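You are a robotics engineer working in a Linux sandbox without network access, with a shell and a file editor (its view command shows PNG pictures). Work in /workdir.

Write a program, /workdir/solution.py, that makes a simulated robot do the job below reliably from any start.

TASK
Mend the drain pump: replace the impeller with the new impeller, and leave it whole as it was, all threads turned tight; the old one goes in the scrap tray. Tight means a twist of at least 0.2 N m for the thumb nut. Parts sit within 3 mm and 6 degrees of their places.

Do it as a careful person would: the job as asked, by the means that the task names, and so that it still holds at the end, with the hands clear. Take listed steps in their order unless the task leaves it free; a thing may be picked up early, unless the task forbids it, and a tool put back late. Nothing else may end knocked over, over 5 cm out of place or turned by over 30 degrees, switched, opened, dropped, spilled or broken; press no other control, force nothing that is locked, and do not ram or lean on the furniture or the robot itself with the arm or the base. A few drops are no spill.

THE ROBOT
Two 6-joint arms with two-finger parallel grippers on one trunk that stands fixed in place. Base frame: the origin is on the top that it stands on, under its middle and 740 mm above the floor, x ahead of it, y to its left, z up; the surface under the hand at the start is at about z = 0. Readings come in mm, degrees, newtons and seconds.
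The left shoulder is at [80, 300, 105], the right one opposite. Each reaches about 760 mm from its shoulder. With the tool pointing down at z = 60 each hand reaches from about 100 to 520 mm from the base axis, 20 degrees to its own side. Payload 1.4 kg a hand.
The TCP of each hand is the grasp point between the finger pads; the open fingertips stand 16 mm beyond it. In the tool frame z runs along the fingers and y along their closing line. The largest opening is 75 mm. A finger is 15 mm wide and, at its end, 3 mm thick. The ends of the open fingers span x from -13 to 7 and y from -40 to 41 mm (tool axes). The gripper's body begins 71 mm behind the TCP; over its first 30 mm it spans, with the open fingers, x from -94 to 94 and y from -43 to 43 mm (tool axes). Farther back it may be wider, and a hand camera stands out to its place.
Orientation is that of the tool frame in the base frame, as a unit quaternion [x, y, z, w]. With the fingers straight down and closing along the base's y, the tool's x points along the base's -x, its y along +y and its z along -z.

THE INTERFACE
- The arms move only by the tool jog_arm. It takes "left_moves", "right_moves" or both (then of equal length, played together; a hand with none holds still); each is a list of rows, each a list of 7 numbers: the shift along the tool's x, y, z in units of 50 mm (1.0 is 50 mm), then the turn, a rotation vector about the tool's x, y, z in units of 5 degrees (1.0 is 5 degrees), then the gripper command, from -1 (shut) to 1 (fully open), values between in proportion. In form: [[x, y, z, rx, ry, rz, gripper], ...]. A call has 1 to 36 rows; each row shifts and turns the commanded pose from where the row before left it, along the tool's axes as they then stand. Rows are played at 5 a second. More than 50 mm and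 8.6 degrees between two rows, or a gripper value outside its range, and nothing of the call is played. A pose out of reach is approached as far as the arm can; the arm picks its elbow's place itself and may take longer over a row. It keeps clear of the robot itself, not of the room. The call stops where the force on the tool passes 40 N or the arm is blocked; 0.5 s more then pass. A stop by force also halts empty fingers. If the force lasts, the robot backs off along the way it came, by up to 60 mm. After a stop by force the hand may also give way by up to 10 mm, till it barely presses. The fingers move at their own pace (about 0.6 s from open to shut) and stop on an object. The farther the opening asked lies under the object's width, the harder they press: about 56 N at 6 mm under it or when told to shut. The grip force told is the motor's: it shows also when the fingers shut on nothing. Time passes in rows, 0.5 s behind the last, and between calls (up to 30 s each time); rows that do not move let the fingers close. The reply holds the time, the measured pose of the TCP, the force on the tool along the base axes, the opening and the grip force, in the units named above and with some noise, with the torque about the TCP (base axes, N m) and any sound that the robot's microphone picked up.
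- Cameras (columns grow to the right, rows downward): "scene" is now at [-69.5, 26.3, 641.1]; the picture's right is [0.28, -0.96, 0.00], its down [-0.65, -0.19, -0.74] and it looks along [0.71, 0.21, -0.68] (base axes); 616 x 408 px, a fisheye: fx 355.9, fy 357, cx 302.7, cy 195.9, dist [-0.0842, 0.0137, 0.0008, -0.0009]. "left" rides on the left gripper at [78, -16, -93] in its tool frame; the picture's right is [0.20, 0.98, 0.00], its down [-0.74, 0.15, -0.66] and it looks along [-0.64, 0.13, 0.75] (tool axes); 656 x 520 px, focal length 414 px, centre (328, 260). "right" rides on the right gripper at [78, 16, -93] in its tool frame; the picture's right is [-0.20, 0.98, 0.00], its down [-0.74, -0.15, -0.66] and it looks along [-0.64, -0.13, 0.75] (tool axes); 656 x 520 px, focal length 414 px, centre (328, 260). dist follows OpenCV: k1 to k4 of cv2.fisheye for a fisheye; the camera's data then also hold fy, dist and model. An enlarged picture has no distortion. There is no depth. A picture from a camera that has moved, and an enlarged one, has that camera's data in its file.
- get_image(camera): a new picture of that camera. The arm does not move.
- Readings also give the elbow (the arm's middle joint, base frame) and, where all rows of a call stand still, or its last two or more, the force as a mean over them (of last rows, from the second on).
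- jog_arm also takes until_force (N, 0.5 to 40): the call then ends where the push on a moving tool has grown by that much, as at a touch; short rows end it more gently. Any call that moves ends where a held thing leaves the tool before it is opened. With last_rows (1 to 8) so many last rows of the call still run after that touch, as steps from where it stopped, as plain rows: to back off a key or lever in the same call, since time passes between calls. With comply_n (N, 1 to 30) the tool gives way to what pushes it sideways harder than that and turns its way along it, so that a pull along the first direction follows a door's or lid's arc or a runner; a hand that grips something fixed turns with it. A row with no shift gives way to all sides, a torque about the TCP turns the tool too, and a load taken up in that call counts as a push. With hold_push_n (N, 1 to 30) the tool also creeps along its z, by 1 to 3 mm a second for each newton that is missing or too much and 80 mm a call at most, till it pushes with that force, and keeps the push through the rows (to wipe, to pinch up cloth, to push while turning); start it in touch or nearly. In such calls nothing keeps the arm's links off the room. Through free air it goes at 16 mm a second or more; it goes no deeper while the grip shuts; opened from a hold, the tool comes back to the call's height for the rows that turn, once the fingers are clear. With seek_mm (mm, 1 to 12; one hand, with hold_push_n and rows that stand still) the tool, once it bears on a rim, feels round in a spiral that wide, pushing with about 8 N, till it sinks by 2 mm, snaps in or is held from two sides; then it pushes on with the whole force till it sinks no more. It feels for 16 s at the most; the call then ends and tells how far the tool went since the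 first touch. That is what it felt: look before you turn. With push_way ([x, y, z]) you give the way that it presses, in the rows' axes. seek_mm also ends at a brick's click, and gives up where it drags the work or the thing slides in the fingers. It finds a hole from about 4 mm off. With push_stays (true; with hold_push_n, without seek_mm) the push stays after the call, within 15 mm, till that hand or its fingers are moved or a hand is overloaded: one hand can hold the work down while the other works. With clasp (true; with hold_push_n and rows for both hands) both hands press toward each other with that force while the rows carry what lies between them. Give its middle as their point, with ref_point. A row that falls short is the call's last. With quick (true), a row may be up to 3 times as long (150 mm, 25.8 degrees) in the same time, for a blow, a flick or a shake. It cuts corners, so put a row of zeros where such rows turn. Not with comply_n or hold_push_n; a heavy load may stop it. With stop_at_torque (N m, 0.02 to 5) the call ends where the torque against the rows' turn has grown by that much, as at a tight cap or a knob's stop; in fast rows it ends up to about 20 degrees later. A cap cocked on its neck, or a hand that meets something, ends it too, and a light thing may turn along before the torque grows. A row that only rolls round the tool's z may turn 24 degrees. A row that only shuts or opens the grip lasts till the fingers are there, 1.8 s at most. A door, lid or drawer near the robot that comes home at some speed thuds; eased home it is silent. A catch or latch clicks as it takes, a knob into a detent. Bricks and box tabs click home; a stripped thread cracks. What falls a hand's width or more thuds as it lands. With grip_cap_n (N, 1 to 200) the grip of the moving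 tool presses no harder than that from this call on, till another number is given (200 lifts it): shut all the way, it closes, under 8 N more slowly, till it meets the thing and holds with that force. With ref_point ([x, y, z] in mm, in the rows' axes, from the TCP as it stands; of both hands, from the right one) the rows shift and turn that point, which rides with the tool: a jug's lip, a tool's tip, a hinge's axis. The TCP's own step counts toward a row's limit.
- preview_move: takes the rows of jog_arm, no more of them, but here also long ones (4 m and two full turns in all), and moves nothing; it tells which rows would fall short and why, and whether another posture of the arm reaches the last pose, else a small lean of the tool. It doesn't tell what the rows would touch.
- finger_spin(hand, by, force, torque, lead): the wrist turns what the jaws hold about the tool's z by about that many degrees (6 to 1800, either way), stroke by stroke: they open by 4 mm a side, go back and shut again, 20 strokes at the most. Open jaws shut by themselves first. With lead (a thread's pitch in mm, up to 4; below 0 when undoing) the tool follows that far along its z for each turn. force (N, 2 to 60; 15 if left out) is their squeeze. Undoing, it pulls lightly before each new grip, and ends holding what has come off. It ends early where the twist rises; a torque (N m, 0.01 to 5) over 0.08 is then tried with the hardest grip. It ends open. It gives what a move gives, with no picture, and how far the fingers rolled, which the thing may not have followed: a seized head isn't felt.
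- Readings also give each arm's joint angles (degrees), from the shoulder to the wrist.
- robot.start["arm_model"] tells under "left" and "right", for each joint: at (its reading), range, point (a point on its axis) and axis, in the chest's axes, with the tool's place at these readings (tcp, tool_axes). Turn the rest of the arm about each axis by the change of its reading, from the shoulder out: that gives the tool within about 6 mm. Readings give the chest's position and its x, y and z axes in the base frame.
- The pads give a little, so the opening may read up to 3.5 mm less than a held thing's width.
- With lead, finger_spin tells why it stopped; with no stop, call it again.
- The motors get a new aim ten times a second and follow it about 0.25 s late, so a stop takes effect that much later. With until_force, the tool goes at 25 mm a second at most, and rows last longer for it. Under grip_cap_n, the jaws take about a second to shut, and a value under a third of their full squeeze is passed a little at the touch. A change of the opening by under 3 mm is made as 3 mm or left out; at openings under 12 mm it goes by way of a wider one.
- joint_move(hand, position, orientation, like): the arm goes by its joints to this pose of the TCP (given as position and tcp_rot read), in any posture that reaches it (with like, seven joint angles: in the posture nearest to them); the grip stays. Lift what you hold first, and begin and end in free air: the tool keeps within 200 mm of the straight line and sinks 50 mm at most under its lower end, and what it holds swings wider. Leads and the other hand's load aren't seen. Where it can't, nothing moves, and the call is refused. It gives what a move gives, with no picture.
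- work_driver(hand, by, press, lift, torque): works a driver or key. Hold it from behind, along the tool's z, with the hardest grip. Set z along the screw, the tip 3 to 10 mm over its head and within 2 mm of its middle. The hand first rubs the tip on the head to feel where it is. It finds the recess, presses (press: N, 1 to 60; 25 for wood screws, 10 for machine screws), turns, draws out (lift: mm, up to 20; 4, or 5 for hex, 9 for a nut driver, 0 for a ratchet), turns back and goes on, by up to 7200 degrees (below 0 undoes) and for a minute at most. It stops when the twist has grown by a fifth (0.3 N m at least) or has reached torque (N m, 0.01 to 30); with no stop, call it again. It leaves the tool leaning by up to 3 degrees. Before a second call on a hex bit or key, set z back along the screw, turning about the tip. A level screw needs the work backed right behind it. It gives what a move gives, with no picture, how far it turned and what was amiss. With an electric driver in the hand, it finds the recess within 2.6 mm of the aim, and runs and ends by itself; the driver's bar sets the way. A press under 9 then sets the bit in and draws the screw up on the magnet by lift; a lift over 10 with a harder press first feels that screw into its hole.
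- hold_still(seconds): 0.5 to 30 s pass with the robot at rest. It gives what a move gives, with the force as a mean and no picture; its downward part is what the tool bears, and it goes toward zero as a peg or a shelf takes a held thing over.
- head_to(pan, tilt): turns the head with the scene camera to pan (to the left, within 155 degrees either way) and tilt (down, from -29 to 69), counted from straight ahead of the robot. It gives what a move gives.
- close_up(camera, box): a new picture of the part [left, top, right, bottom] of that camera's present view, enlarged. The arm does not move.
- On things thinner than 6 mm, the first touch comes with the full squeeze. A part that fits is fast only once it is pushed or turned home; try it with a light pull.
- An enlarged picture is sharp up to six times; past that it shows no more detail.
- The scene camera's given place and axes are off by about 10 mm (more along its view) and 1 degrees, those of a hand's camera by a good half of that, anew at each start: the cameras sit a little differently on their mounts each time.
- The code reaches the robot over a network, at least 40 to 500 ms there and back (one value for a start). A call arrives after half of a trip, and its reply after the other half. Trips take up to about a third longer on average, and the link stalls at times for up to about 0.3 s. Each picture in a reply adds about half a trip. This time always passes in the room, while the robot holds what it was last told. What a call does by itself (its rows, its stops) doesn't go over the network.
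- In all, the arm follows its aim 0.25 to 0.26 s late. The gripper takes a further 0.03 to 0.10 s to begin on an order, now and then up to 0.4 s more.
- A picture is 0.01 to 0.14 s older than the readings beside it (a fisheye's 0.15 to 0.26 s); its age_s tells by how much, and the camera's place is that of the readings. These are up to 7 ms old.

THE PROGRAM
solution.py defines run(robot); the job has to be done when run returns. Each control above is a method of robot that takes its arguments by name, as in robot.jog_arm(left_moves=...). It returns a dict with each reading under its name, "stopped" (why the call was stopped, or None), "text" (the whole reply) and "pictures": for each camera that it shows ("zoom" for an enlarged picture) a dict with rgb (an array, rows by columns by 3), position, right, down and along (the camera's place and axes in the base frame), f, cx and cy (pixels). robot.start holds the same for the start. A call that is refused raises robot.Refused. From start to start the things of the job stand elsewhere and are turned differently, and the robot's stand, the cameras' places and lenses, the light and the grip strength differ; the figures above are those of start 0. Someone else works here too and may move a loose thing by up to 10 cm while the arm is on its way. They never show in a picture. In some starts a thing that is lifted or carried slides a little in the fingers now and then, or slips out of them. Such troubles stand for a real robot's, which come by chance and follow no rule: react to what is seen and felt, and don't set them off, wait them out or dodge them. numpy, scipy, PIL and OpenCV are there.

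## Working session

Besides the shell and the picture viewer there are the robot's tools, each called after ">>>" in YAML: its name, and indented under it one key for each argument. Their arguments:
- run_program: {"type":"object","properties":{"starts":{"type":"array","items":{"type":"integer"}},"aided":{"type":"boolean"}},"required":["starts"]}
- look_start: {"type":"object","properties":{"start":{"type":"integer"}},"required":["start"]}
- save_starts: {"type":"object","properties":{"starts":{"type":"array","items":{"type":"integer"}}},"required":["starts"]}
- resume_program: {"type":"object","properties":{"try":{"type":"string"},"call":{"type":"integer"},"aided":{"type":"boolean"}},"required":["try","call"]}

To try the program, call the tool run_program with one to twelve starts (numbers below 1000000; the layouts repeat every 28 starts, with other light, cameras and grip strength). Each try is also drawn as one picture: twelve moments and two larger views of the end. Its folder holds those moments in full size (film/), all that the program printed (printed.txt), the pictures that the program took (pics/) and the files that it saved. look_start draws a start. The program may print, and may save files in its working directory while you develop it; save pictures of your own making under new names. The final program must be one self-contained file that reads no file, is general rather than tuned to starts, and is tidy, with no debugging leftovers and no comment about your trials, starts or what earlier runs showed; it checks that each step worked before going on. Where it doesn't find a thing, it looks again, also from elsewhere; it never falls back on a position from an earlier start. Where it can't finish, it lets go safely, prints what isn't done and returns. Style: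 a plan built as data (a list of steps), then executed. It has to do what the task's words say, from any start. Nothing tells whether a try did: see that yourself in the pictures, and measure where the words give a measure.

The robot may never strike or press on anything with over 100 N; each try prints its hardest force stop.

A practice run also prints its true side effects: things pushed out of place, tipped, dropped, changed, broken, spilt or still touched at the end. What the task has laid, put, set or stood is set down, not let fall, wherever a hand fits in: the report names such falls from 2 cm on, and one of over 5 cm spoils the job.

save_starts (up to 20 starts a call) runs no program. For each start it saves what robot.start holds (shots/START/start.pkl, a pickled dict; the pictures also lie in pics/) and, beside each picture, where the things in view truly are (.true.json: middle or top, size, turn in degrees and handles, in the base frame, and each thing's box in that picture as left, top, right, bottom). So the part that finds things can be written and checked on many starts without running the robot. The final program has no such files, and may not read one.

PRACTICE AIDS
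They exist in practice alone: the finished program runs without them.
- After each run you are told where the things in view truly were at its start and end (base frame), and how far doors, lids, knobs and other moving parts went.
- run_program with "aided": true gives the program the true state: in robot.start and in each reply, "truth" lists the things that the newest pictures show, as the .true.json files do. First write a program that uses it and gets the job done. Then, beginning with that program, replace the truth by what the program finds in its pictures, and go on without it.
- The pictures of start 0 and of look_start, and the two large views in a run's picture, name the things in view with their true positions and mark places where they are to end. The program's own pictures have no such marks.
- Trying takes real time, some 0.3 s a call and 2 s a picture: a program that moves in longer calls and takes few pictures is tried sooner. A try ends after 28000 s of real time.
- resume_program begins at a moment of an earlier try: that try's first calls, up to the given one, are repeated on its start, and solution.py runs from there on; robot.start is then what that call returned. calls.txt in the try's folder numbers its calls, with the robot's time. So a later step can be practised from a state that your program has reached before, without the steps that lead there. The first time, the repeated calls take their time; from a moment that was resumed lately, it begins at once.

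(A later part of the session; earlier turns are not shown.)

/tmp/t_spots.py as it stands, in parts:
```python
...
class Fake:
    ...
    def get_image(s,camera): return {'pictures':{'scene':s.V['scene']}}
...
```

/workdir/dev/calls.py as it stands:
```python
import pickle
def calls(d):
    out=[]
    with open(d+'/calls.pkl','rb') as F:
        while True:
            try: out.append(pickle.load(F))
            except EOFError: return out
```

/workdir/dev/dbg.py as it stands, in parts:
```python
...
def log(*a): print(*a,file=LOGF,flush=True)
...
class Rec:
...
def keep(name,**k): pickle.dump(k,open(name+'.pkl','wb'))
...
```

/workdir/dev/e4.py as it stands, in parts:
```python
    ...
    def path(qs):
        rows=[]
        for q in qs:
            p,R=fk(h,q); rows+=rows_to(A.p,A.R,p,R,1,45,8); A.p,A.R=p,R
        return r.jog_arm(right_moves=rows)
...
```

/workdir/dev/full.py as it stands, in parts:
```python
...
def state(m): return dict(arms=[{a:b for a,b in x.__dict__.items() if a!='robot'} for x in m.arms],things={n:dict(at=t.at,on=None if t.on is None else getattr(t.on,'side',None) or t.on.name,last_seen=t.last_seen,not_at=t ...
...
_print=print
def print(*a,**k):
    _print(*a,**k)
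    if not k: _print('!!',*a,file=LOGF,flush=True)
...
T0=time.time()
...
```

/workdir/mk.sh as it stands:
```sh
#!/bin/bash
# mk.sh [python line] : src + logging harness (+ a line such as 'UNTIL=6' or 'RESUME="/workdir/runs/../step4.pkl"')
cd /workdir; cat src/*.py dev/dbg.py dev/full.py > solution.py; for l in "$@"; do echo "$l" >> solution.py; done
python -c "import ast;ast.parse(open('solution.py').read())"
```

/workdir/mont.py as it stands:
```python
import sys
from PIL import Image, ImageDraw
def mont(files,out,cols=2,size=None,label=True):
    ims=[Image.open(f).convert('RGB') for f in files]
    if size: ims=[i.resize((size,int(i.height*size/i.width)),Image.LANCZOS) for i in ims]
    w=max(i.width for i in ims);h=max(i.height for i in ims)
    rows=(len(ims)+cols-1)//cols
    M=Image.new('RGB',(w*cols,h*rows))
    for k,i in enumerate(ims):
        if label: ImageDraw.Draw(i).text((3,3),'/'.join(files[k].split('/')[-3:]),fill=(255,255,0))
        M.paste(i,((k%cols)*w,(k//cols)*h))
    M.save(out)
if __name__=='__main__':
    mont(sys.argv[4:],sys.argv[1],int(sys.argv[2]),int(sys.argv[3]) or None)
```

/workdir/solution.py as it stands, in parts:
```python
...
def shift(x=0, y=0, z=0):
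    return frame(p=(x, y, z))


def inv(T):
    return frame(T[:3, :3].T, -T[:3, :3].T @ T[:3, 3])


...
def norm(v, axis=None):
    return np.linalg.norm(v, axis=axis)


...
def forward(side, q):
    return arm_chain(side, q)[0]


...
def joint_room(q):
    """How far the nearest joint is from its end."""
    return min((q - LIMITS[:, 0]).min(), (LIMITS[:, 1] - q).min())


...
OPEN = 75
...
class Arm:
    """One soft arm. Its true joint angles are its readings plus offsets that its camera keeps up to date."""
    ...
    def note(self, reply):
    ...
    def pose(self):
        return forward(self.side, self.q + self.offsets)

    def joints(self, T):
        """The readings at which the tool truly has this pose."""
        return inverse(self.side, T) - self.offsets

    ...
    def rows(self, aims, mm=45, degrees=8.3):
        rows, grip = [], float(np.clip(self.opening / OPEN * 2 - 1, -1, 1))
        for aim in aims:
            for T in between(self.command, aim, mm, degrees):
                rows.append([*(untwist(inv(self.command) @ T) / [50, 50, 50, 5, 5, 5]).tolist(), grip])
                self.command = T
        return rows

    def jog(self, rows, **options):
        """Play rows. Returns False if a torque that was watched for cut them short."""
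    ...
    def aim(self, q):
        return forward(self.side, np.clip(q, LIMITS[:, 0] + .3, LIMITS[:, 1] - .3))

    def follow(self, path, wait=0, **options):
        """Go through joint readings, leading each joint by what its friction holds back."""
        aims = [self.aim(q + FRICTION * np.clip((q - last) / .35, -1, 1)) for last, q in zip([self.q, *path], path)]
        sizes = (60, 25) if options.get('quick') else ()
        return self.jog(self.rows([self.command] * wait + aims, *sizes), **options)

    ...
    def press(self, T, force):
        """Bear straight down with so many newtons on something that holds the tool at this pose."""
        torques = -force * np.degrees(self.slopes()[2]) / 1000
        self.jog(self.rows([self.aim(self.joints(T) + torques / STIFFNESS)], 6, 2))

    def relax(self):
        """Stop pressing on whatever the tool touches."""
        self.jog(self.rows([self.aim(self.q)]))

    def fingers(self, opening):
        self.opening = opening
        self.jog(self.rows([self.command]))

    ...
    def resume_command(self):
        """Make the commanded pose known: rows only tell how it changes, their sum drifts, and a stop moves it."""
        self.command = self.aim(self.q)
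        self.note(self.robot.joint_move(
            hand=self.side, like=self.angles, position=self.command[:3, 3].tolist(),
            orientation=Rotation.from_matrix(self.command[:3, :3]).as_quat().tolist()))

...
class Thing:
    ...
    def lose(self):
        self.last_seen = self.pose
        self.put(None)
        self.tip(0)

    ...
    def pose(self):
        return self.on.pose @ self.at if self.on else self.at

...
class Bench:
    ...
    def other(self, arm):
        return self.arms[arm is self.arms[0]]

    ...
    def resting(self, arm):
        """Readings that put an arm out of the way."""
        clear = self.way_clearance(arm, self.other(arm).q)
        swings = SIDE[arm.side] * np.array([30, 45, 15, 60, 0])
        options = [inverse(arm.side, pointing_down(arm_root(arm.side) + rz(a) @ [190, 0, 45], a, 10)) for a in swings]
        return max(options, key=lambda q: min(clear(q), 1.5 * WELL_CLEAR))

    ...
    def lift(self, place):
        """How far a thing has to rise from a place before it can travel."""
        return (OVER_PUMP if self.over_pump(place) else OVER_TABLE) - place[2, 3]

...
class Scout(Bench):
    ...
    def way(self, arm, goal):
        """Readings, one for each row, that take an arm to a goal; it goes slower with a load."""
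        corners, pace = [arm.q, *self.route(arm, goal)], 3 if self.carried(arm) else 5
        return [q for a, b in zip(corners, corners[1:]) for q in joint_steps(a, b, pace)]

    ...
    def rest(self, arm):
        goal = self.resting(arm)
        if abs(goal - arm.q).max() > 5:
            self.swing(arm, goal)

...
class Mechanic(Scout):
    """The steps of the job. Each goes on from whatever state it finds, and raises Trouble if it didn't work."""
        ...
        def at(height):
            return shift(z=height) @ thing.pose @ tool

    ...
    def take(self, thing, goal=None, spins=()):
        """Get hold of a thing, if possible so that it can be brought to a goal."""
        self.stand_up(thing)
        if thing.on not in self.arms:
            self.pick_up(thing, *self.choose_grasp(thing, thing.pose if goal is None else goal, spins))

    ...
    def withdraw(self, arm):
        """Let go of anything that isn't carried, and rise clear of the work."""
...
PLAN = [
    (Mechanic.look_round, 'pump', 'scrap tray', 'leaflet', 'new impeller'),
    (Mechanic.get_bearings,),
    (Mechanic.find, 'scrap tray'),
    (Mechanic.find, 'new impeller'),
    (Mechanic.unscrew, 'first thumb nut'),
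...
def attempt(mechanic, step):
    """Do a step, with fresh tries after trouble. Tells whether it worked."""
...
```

View /tmp/m25.png

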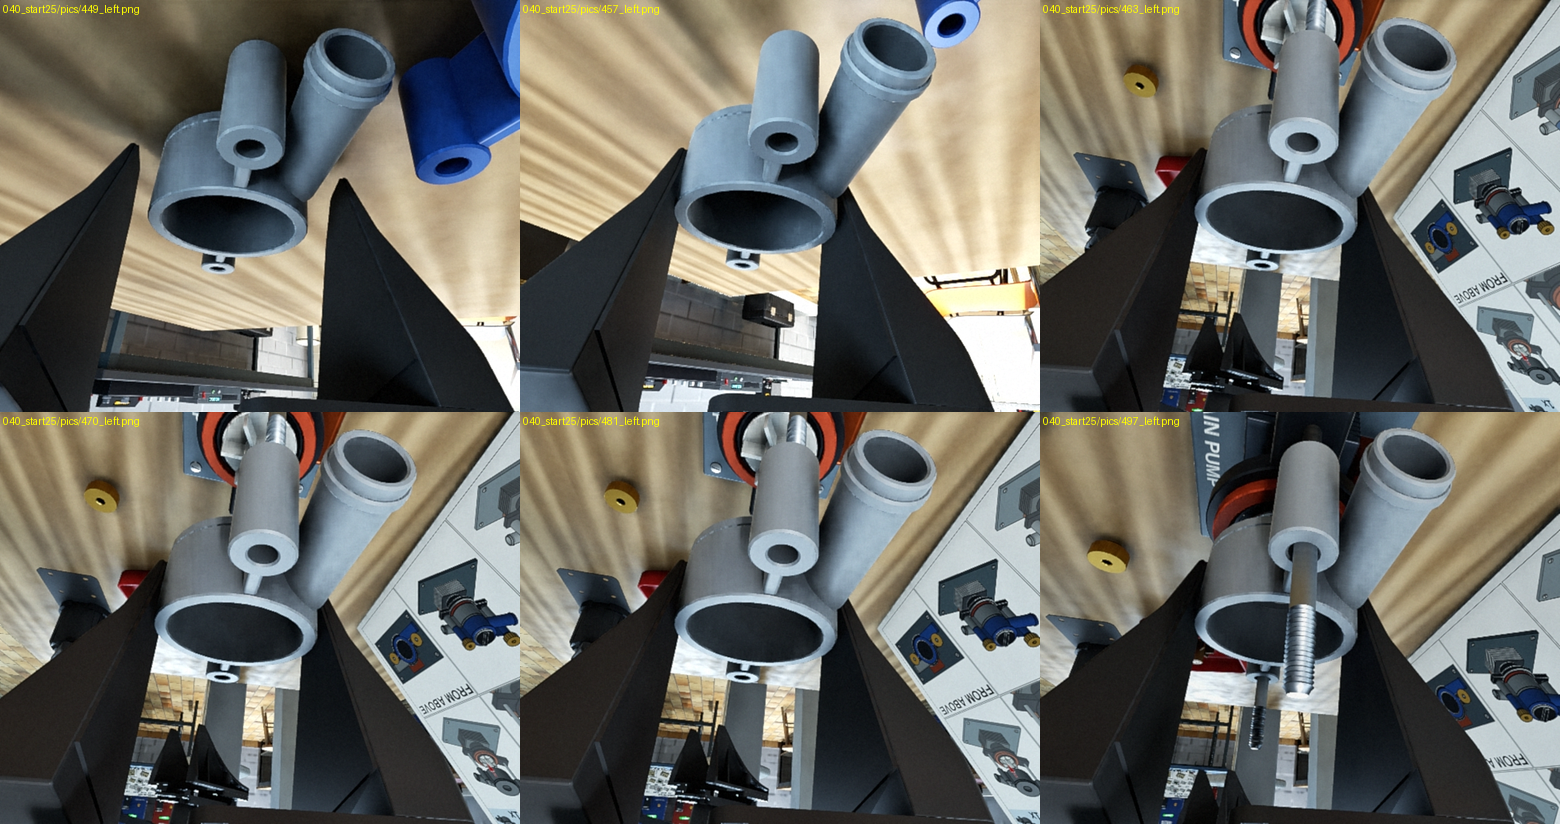

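View /tmp/m21.png

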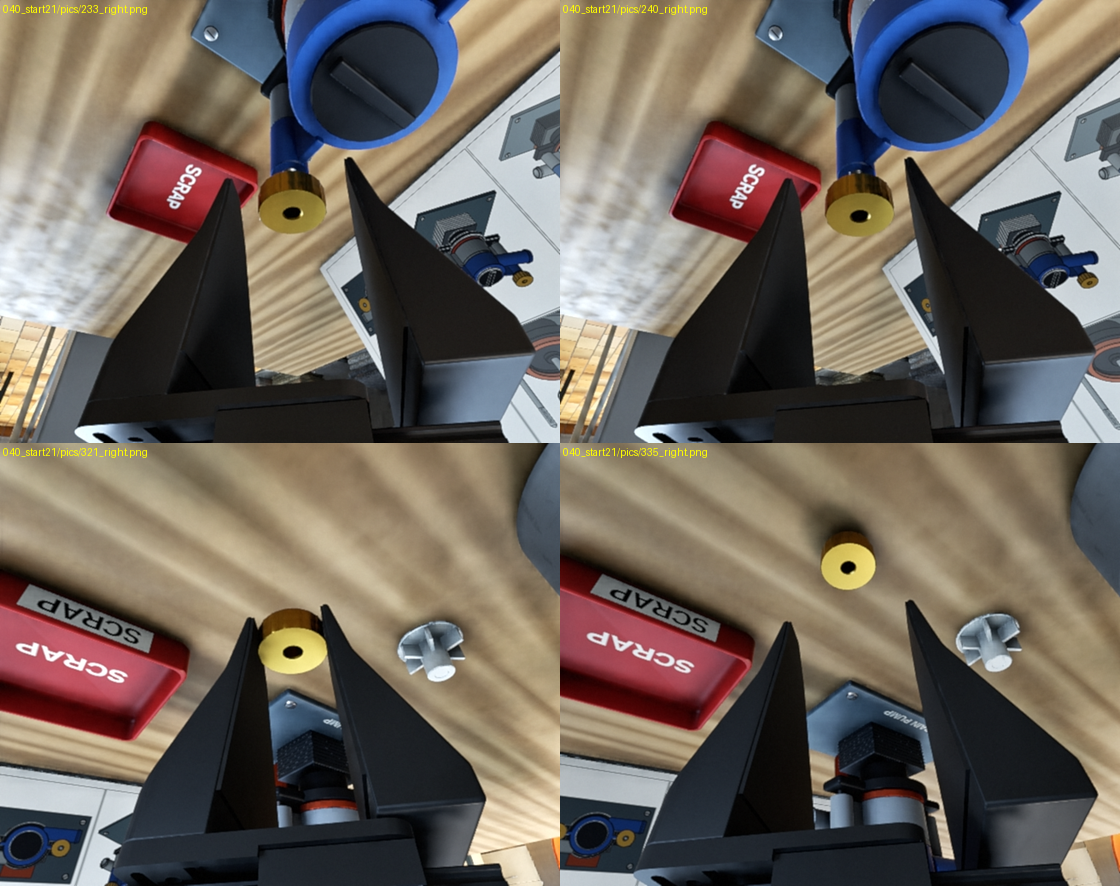

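```bash
cd /workdir && cat src/*.py dev/dbg.py > solution.py && cat >> solution.py <<'EOF'
def run(robot):
    def show(tag,r):
        print(tag,r['t'],r['right_position'],'F',r['right_force'],r['right_moment'],'w',r['right_width'],r['stopped'],r.get('heard'),[(t['centre'],t['yaw'],t['tilt']) for t in r.get('truth') or [] if t['name']=='thumb nut' and t['centre'][2]>100])
    show('start',robot.start)
    class R:
        Refused=robot.Refused
        def __getattr__(s,n):
            def f(**k):
                r=getattr(robot,n)(**k); show(n,r); return r
            return f
    a=Arm.__new__(Arm); a.robot=R(); a.side='right'; a.opening=15.4; a.offsets=np.zeros(6); a.doubt=np.eye(6); a.q=None; a.play=np.zeros(6); a.heard=''; a.dead_ends=[]
    a.note(robot.start); a.command=forward('right',a.q)
    robot.get_image(camera='right'); show('img',robot.get_image(camera='right'))
    start=a.pose
    try:
        for z in (4,8,12,16,20,26,32):
            a.follow([a.joints(shift(z=z)@start)]); show('  img',robot.get_image(camera='right'))
    except Trouble as t: print(t)
    show('img',robot.get_image(camera='right'))
EOF
```

```text
(no output)
```

>>> resume_program:
  try: "runs/040_start21"
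  call: 208
  aided: true

```text
start 21: the program crashed; ended at 421 s after 2 calls; force stops 0; side effects: dp nut1 is still touched; picture: runs/041_start21/film.png
truly, at the start (base frame, mm): seal ring middle [250.0, 50.0, 62.0], turned -90.0 degrees; pump volute middle [250.0, 44.0, 80.0], turned -90.0 degrees; lint chamber middle [250.0, 57.0, 112.0], turned -90.0 degrees; new impeller middle [115.0, 17.0, 12.0], turned 64.0 degrees; thumb nut middle [250.0, 96.0, 132.0], turned -90.0 degrees; thumb nut middle [250.0, 4.0, 132.0], turned -90.0 degrees; scrap top [251.0, -150.0, 4.0], turned -88.0 degrees; pump leaflet middle [506.0, 40.0, 133.0], turned -81.0 degrees; scrap tray middle [251.0, -150.0, 11.0], turned -88.0 degrees
truly, at the end (base frame, mm): seal ring middle [250.0, 50.0, 63.0], turned -90.0 degrees; pump volute middle [250.0, 44.0, 80.0], turned -90.0 degrees; lint chamber middle [250.0, 57.0, 112.0], turned -90.0 degrees; new impeller middle [115.0, 17.0, 12.0], turned 64.0 degrees; thumb nut middle [248.0, 205.0, 8.0], turned -14.0 degrees; thumb nut middle [251.0, 5.0, 142.0], turned -156.0 degrees; scrap top [251.0, -150.0, 4.0], turned -88.0 degrees; scrap tray middle [251.0, -150.0, 11.0], turned -88.0 degrees; pump leaflet middle [506.0, 40.0, 133.0], turned -81.0 degrees
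start 421.1 [246.8, 31.9, 159.1] F [-10.5, -17.0, -12.7] [1.3, -0.85, 0.15] w 24.6 None None [([251.0, 5.0, 142.0], -156.0, 1)]
Traceback (most recent call last):
  File "solution.py", line 1769, in run
    robot.get_image(camera='right'); show('img',robot.get_image(camera='right'))
                                     ~~~~^^^^^^^^^^^^^^^^^^^^^^^^^^^^^^^^^^^^^^^
  File "solution.py", line 1759, in show
    print(tag,r['t'],r['right_position'],'F',r['right_force'],r['right_moment'],'w',r['right_width'],r['stopped'],r.get('heard'),[(t['centre'],t['yaw'],t['tilt']) for t in r.get('truth') or [] if t['name']=='thumb nut' and t['centre'][2]>100])
              ~^^^^^
KeyError: 't'
```

```bash
cd /workdir && python - <<'EOF'
s=open('solution.py').read(); s=s[:s.rindex('def run(robot):')]
s+='''def run(robot):
    def show(tag,r):
        print(tag,*([r['t'],r['right_position'],'F',r['right_force'],r['right_moment'],'w',r['right_width'],r['right_joint angles'],r['stopped'],r.get('heard')] if 't' in r else [[(t['centre'],t['yaw'],t['tilt']) for t in r.get('truth') or [] if t['name']=='thumb nut' and t['centre'][2]>100]]))
    show('start',robot.start)
    class R:
        Refused=robot.Refused
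        def __getattr__(s,n):
            def f(**k):
                r=getattr(robot,n)(**k); show(n[:4],r); return r
            return f
    a=Arm.__new__(Arm); a.robot=R(); a.side='right'; a.opening=15.4; a.offsets=np.zeros(6); a.doubt=np.eye(6); a.q=None; a.play=np.zeros(6); a.heard=''; a.dead_ends=[]
    a.note(robot.start); a.robot.get_image(camera='right'); a.robot.hold_still(seconds=1); a.resume_command(); a.robot.get_image(camera='right')
    start=a.pose
    try:
        for z in (4,8,12,16,20):
            a.follow([a.joints(shift(z=z)@start)]); a.robot.get_image(camera='right')
    except Trouble as t: print(t)
'''
open('solution.py','w').write(s)
EOF
```

```text
(no output)
```

>>> resume_program:
  try: "runs/040_start21"
  call: 208
  aided: true

```text
start 21: the program ran to its end; ended at 428 s after 12 calls; force stops 1, the hardest at 40 N; side effects: dp nut1 is still touched; picture: runs/042_start21/film.png
truly, at the start (base frame, mm): seal ring middle [250.0, 50.0, 62.0], turned -90.0 degrees; pump volute middle [250.0, 44.0, 80.0], turned -90.0 degrees; lint chamber middle [250.0, 57.0, 112.0], turned -90.0 degrees; new impeller middle [115.0, 17.0, 12.0], turned 64.0 degrees; thumb nut middle [250.0, 96.0, 132.0], turned -90.0 degrees; thumb nut middle [250.0, 4.0, 132.0], turned -90.0 degrees; scrap top [251.0, -150.0, 4.0], turned -88.0 degrees; pump leaflet middle [506.0, 40.0, 133.0], turned -81.0 degrees; scrap tray middle [251.0, -150.0, 11.0], turned -88.0 degrees
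truly, at the end (base frame, mm): seal ring middle [250.0, 50.0, 63.0], turned -90.0 degrees; pump volute middle [250.0, 44.0, 80.0], turned -90.0 degrees; lint chamber middle [250.0, 57.0, 112.0], turned -90.0 degrees; new impeller middle [115.0, 17.0, 12.0], turned 64.0 degrees; thumb nut middle [248.0, 205.0, 8.0], turned -14.0 degrees; thumb nut middle [251.0, 4.0, 142.0], turned -160.0 degrees; scrap top [251.0, -150.0, 4.0], turned -88.0 degrees; scrap tray middle [251.0, -150.0, 11.0], turned -88.0 degrees; pump leaflet middle [506.0, 40.0, 133.0], turned -81.0 degrees
start 421.1 [246.8, 31.9, 159.1] F [-10.5, -17.0, -12.7] [1.3, -0.85, 0.15] w 24.6 [62.4, 18.5, 0.0, 74.5, 82.6, 79.6, -103.7] None None
get_ [([251.0, 5.0, 142.0], -156.0, 1)]
hold 422.9 [246.4, 32.1, 159.3] F [-7.6, -12.5, -8.8] [1.27, -0.75, 0.17] w 24.6 [62.5, 18.4, 0.0, 74.5, 82.5, 79.6, -103.6] None None
join 423.7 [246.8, 33.1, 159.4] F [0.9, 1.2, 1.0] [0.16, -0.15, 0.01] w 24.6 [62.5, 18.4, 0.0, 74.6, 82.2, 79.6, -103.2] None None
get_ [([251.0, 5.0, 142.0], -157.0, 1)]
jog_ 424.6 [246.9, 32.0, 159.5] F [-3.4, -5.0, -5.5] [0.49, -0.28, 0.06] w 24.6 [62.5, 18.4, 0.0, 74.5, 82.5, 79.7, -103.2] None None
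get_ [([251.0, 5.0, 142.0], -156.0, 1)]
jog_ 425.6 [246.9, 31.7, 159.3] F [-7.5, -12.3, -8.4] [1.44, -0.96, 0.11] w 24.6 [62.5, 18.6, 0.0, 74.2, 82.6, 79.6, -101.9] None None
get_ [([251.0, 5.0, 142.0], -158.0, 1)]
jog_ 426.5 [246.7, 31.7, 159.3] F [-14.2, -22.1, -16.5] [2.48, -1.49, 0.2] w 24.6 [62.5, 18.7, 0.0, 74.1, 82.6, 79.5, -101.3] None None
get_ [([251.0, 5.0, 142.0], -159.0, 2)]
jog_ 427.6 [247.2, 32.3, 158.4] F [0.2, 0.9, 0.9] [0.05, -0.06, -0.04] w 24.6 [62.5, 18.8, 0.0, 74.1, 82.1, 79.5, -99.3] stopped in row 1 (right hand): the force on the tool passed its limit at 40 N (the readings are from after the stop); the commanded pose is now the measured one None
join 428.4 [246.8, 32.4, 158.3] F [-0.3, 0.1, -0.1] [-0.01, 0.01, 0.0] w 24.6 [62.5, 18.8, 0.0, 74.1, 82.1, 79.6, -99.5] None None
stopped in row 1 (right hand): the force on the tool passed its limit at 40 N (the readings are from after the stop); the commanded pose is now the measured one
```

```bash
cd /workdir && python - <<'EOF'
s=open('solution.py').read(); i=s.rindex("    try:\n        for z in (4,8")
s=s[:i]+'''    try:
        for f in (3,6,9,12,16):
            a.press(start,-f); a.robot.get_image(camera='right')
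            if a.pose[2,3]>start[2,3]+4: break
        else:
            a.relax(); a.fingers(42); a.robot.get_image(camera='right')
    except Trouble as t: print(t)
'''
open('solution.py','w').write(s)
EOF
```

```text
(no output)
```

>>> resume_program:
  try: "runs/040_start21"
  call: 208
  aided: true

```text
start 21: the program ran to its end; ended at 426 s after 8 calls; force stops 0; side effects: dp nut1 is still touched; picture: runs/043_start21/film.png
truly, at the start (base frame, mm): seal ring middle [250.0, 50.0, 62.0], turned -90.0 degrees; pump volute middle [250.0, 44.0, 80.0], turned -90.0 degrees; lint chamber middle [250.0, 57.0, 112.0], turned -90.0 degrees; new impeller middle [115.0, 17.0, 12.0], turned 64.0 degrees; thumb nut middle [250.0, 96.0, 132.0], turned -90.0 degrees; thumb nut middle [250.0, 4.0, 132.0], turned -90.0 degrees; scrap top [251.0, -150.0, 4.0], turned -88.0 degrees; pump leaflet middle [506.0, 40.0, 133.0], turned -81.0 degrees; scrap tray middle [251.0, -150.0, 11.0], turned -88.0 degrees
truly, at the end (base frame, mm): seal ring middle [250.0, 50.0, 63.0], turned -90.0 degrees; pump volute middle [250.0, 44.0, 80.0], turned -90.0 degrees; lint chamber middle [250.0, 57.0, 112.0], turned -90.0 degrees; new impeller middle [115.0, 17.0, 12.0], turned 64.0 degrees; thumb nut middle [248.0, 205.0, 8.0], turned -14.0 degrees; thumb nut middle [251.0, 6.0, 147.0], turned -157.0 degrees; scrap top [251.0, -150.0, 4.0], turned -88.0 degrees; scrap tray middle [251.0, -150.0, 11.0], turned -88.0 degrees; pump leaflet middle [506.0, 40.0, 133.0], turned -81.0 degrees
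start 421.1 [246.8, 31.9, 159.1] F [-10.5, -17.0, -12.7] [1.3, -0.85, 0.15] w 24.6 [62.4, 18.5, 0.0, 74.5, 82.6, 79.6, -103.7] None None
get_ [([251.0, 5.0, 142.0], -156.0, 1)]
hold 422.9 [246.4, 32.1, 159.3] F [-7.6, -12.5, -8.8] [1.27, -0.75, 0.17] w 24.6 [62.5, 18.4, 0.0, 74.5, 82.5, 79.6, -103.6] None None
join 423.7 [246.8, 33.1, 159.4] F [0.9, 1.2, 1.0] [0.16, -0.15, 0.01] w 24.6 [62.5, 18.4, 0.0, 74.6, 82.2, 79.6, -103.2] None None
get_ [([251.0, 5.0, 142.0], -157.0, 1)]
jog_ 424.8 [247.7, 32.9, 160.0] F [-0.8, -0.6, -2.7] [0.12, -0.07, 0.01] w 24.6 [62.5, 18.4, 0.0, 74.5, 82.2, 79.8, -103.2] None None
get_ [([251.0, 5.0, 142.0], -157.0, 1)]
jog_ 426.0 [249.1, 33.9, 165.4] F [0.3, -0.3, -3.8] [-0.05, 0.03, -0.04] w 24.6 [62.5, 18.0, 0.0, 73.9, 82.2, 80.1, -103.0] None None
get_ [([251.0, 6.0, 147.0], -157.0, 1)]
```

```bash
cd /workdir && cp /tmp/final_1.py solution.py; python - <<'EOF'
import glob,os
files=sorted(glob.glob('runs/040_start25/pics/*.png'),key=lambda f:int(os.path.basename(f).split('_')[0]))
print(' '.join(os.path.basename(f)[:-4] for f in files[76:90]))
EOF
sed -n 366,386p runs/040_start25/calls.txt | awk '{printf "%s:%s:%s ",$1,$2,substr($4,1,5)}'; P=runs/040_start25/pics; python mont.py /tmp/m25.png 3 500 $P/416_left.png $P/424_left.png $P/427_left.png $P/432_left.png $P/440_right.png $P/441_zoom.png; python -c "import mujoco" 2>&1 | tail -1
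```

```text
378_right 380_right 382_right 388_right 393_right 400_right 407_right 411_left 414_left 416_left 424_left 427_left 428_zoom 429_zoom
366:667.4:jog_a 367:668.3:joint 368:668.5:get_i 369:669.9:jog_a 370:670.1:get_i 371:672.0:jog_a 372:672.1:get_i 373:673.5:jog_a 374:674.4:jog_a 375:675.2:jog_a 376:676.1:jog_a 377:677.2:jog_a 378:678.0:jog_a 379:680.1:jog_a 380:680.3:get_i 381:683.6:jog_a 382:684.5:joint 383:684.6:get_i 384:685.1:close 385:686.7:close 386:688.2:close 
```

View /tmp/m25.png

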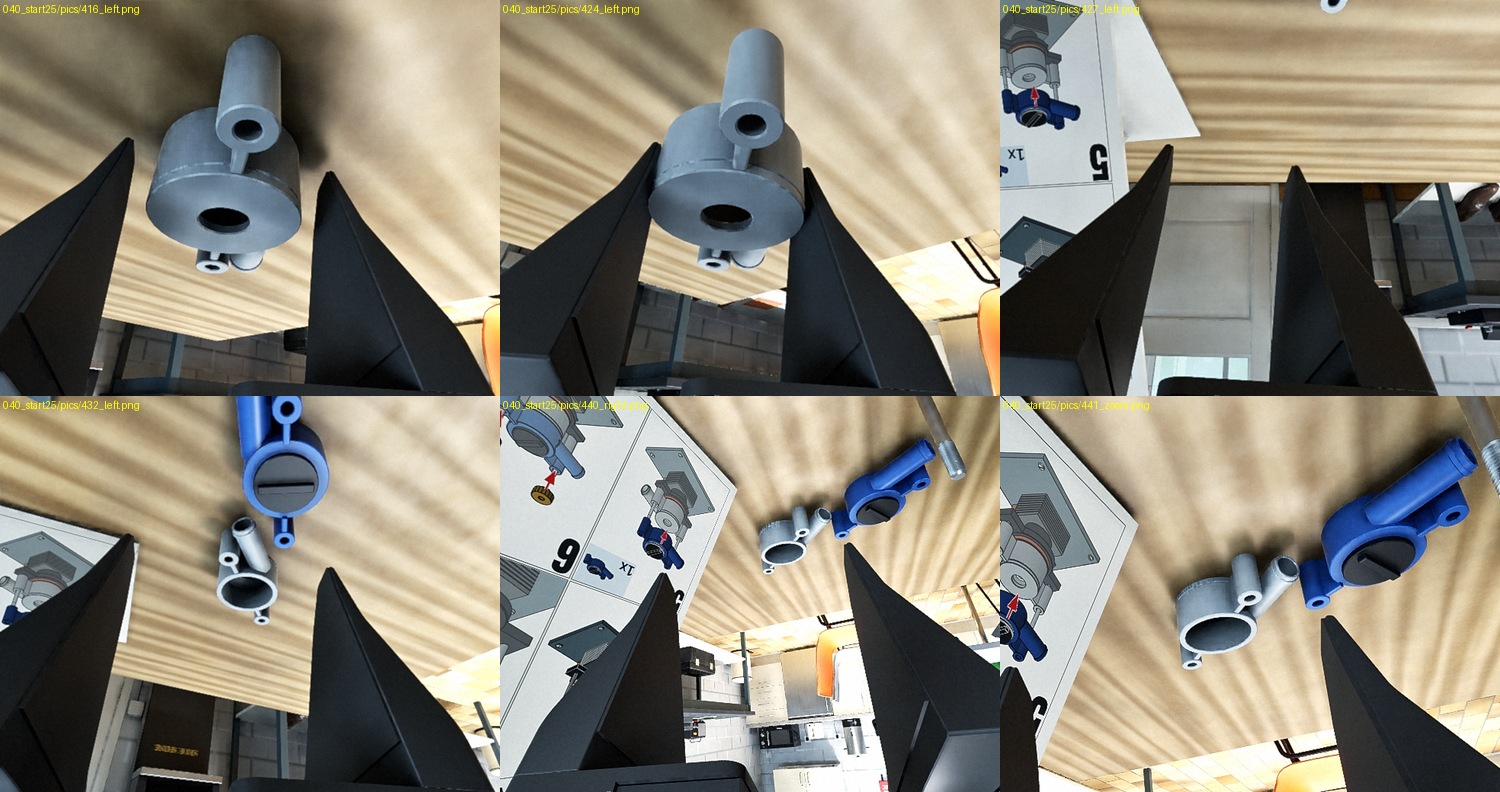

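```bash
cd /workdir && cat dev/drop.py | head -40; python - <<'EOF'
import sys; sys.path.insert(0,'dev')
from calls import calls
for d,name in (('runs/037_start98','pump volute'),('runs/038_start56','lint chamber')):
    C=calls(d)
    for i,(n,nm,k,e) in enumerate(C):
        if e.get('stopped') and 'left the tool' in e['stopped']:
            for n,nm,k,e in C[i-2:i+4]:
                print(n,nm,e.get('t'),e.get('stopped'),e.get('heard'),[t for t in e.get('truth') or [] if t['name']==name][:1])
EOF
```

```text
def drop(m,t):
    m.take(t); arm=t.on; rng=np.random.default_rng(Rec.n)
    place=m.choose_spot(t,m.pump.at[:3,3]+rng.normal(0,120,3),m.arms); m.carry(t,place)
    for _ in range(60):
        T=pointing_down([*(place[:2,3]+rng.normal(0,15,2)),rng.uniform(60,150)],heading(arm.pose)-180+rng.uniform(-40,40),rng.uniform(-10,40))@frame(rx(rng.uniform(-50,50)))
        q=arm.joints(T)
        if joint_room(q)>4 and m.way_clearance(arm,m.other(arm).q)(q)>20: m.swing(arm,q); break
    arm.fingers(50); t.lose(); m.robot.hold_still(seconds=1); m.withdraw(arm)
def run(robot):
    r=Rec(robot); m=Mechanic(r)
    for step in PLAN[:6]:
        if not attempt(m,step): print('GAVE UP'); return
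    def tr():
        r.head_to(pan=0,tilt=60); r.get_image(camera='scene')
        return [(x['centre'],x['tilt']) for x in r.truth if x['name']==name.replace('first ','') and x['centre'][2]<60]
    for name in ['first thumb nut','first thumb nut','new impeller']*2:
        if time.time()-T0>3000: return
        if not attempt(m,(drop,name)): return
        if not attempt(m,(Mechanic.find,name)): print(tr()); return
        t=m.things[name]
        print(name,'seen tipped',t.tipped,t.pose[:2,3].round(),'truth',tr())
        if t.tipped:
            ok=attempt(m,(Mechanic.stand_up,name)); print('   stood up',ok,'truth',tr())
            if not ok: return
250 jog_arm 531.9 None None [{'name': 'pump volute', 'centre': [251.0, 44.0, 80.0], 'size': [120.0, 56.0, 30.0], 'yaw': -90.0, 'tilt': 0, 'foot_top_z': [65.0, 95.0]}]
251 jog_arm 532.8 None None [{'name': 'pump volute', 'centre': [250.0, 45.0, 86.0], 'size': [120.0, 56.0, 30.0], 'yaw': -90.0, 'tilt': 0, 'foot_top_z': [71.0, 102.0]}]
252 jog_arm 535.9 stopped in row 9 (left hand): the held thing left the tool; the commanded pose is now the measured one None [{'name': 'pump volute', 'centre': [250.0, 44.0, 80.0], 'size': [120.0, 56.0, 30.0], 'yaw': -90.0, 'tilt': 0, 'foot_top_z': [65.0, 95.0]}]
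253 joint_move 536.8 None None [{'name': 'pump volute', 'centre': [250.0, 44.0, 80.0], 'size': [120.0, 56.0, 30.0], 'yaw': -90.0, 'tilt': 0, 'foot_top_z': [65.0, 95.0]}]
254 jog_arm 537.8 None None [{'name': 'pump volute', 'centre': [250.0, 44.0, 80.0], 'size': [120.0, 56.0, 30.0], 'yaw': -90.0, 'tilt': 0, 'foot_top_z': [65.0, 95.0]}]
255 jog_arm 539.3 None None [{'name': 'pump volute', 'centre': [250.0, 44.0, 80.0], 'size': [120.0, 56.0, 30.0], 'yaw': -90.0, 'tilt': 0, 'foot_top_z': [65.0, 95.0]}]
```

```bash
cd /workdir && ./mk.sh && cat > dev/drops.py <<'EOF'

def drop(m,t):
    rng=np.random.default_rng(Rec.n); seat=m.pump.at@t.seat.pose
    m.take(t,seat,(0,)); arm=t.on
    goal=shift(z=m.lift(seat))@seat@inv(t.at)
    q=arm.joints(goal)
    if joint_room(q)<3: q=m.resting(arm)
    m.rest(m.other(arm)); way=m.way(arm,q)
    ok=[i for i,q in enumerate(way) if norm((forward(arm.side,q)-m.pump.at)[:2,3])>115] or [0]
    k=rng.choice(ok); rows=arm.rows([arm.aim(q) for q in way[:k+4]])
    for r in rows[k:]: r[6]=1.
    arm.opening=OPEN; h=forward(arm.side,way[min(k+1,len(way)-1)])[2,3]
    arm.jog(rows); t.lose(); m.robot.hold_still(seconds=1); m.withdraw(arm); m.rest(arm); m.height=h
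def run(robot):
    r=Rec(robot); m=Mechanic(r)
    for step in PLAN[:10]:
        if not attempt(m,step): print('GAVE UP'); return
    live={'volute':'pump volute','lint chamber':'lint chamber'}; out=[]
    for k in range(7):
        for name,true_name in list(live.items()):
            if time.time()-T0>3300: break
            if not attempt(m,(drop,name)): live.pop(name); continue
            r.head_to(pan=0,tilt=60); r.get_image(camera='scene')
            x=[x for x in r.truth if x['name']==true_name]
            out.append((name[:3],round(m.height),x[0]['tilt'] if x else None)); log('DROP',out[-1],x)
            if not x or x[0]['tilt']>8: live.pop(name); keep(f'fallen_{name[:3]}',**state(m)); _print('FALLEN',Rec.n,x)
    keep('end',**state(m)); _print(out,'END',Rec.n)
EOF
cat dev/drops.py >> solution.py
```

```text
(no output)
```

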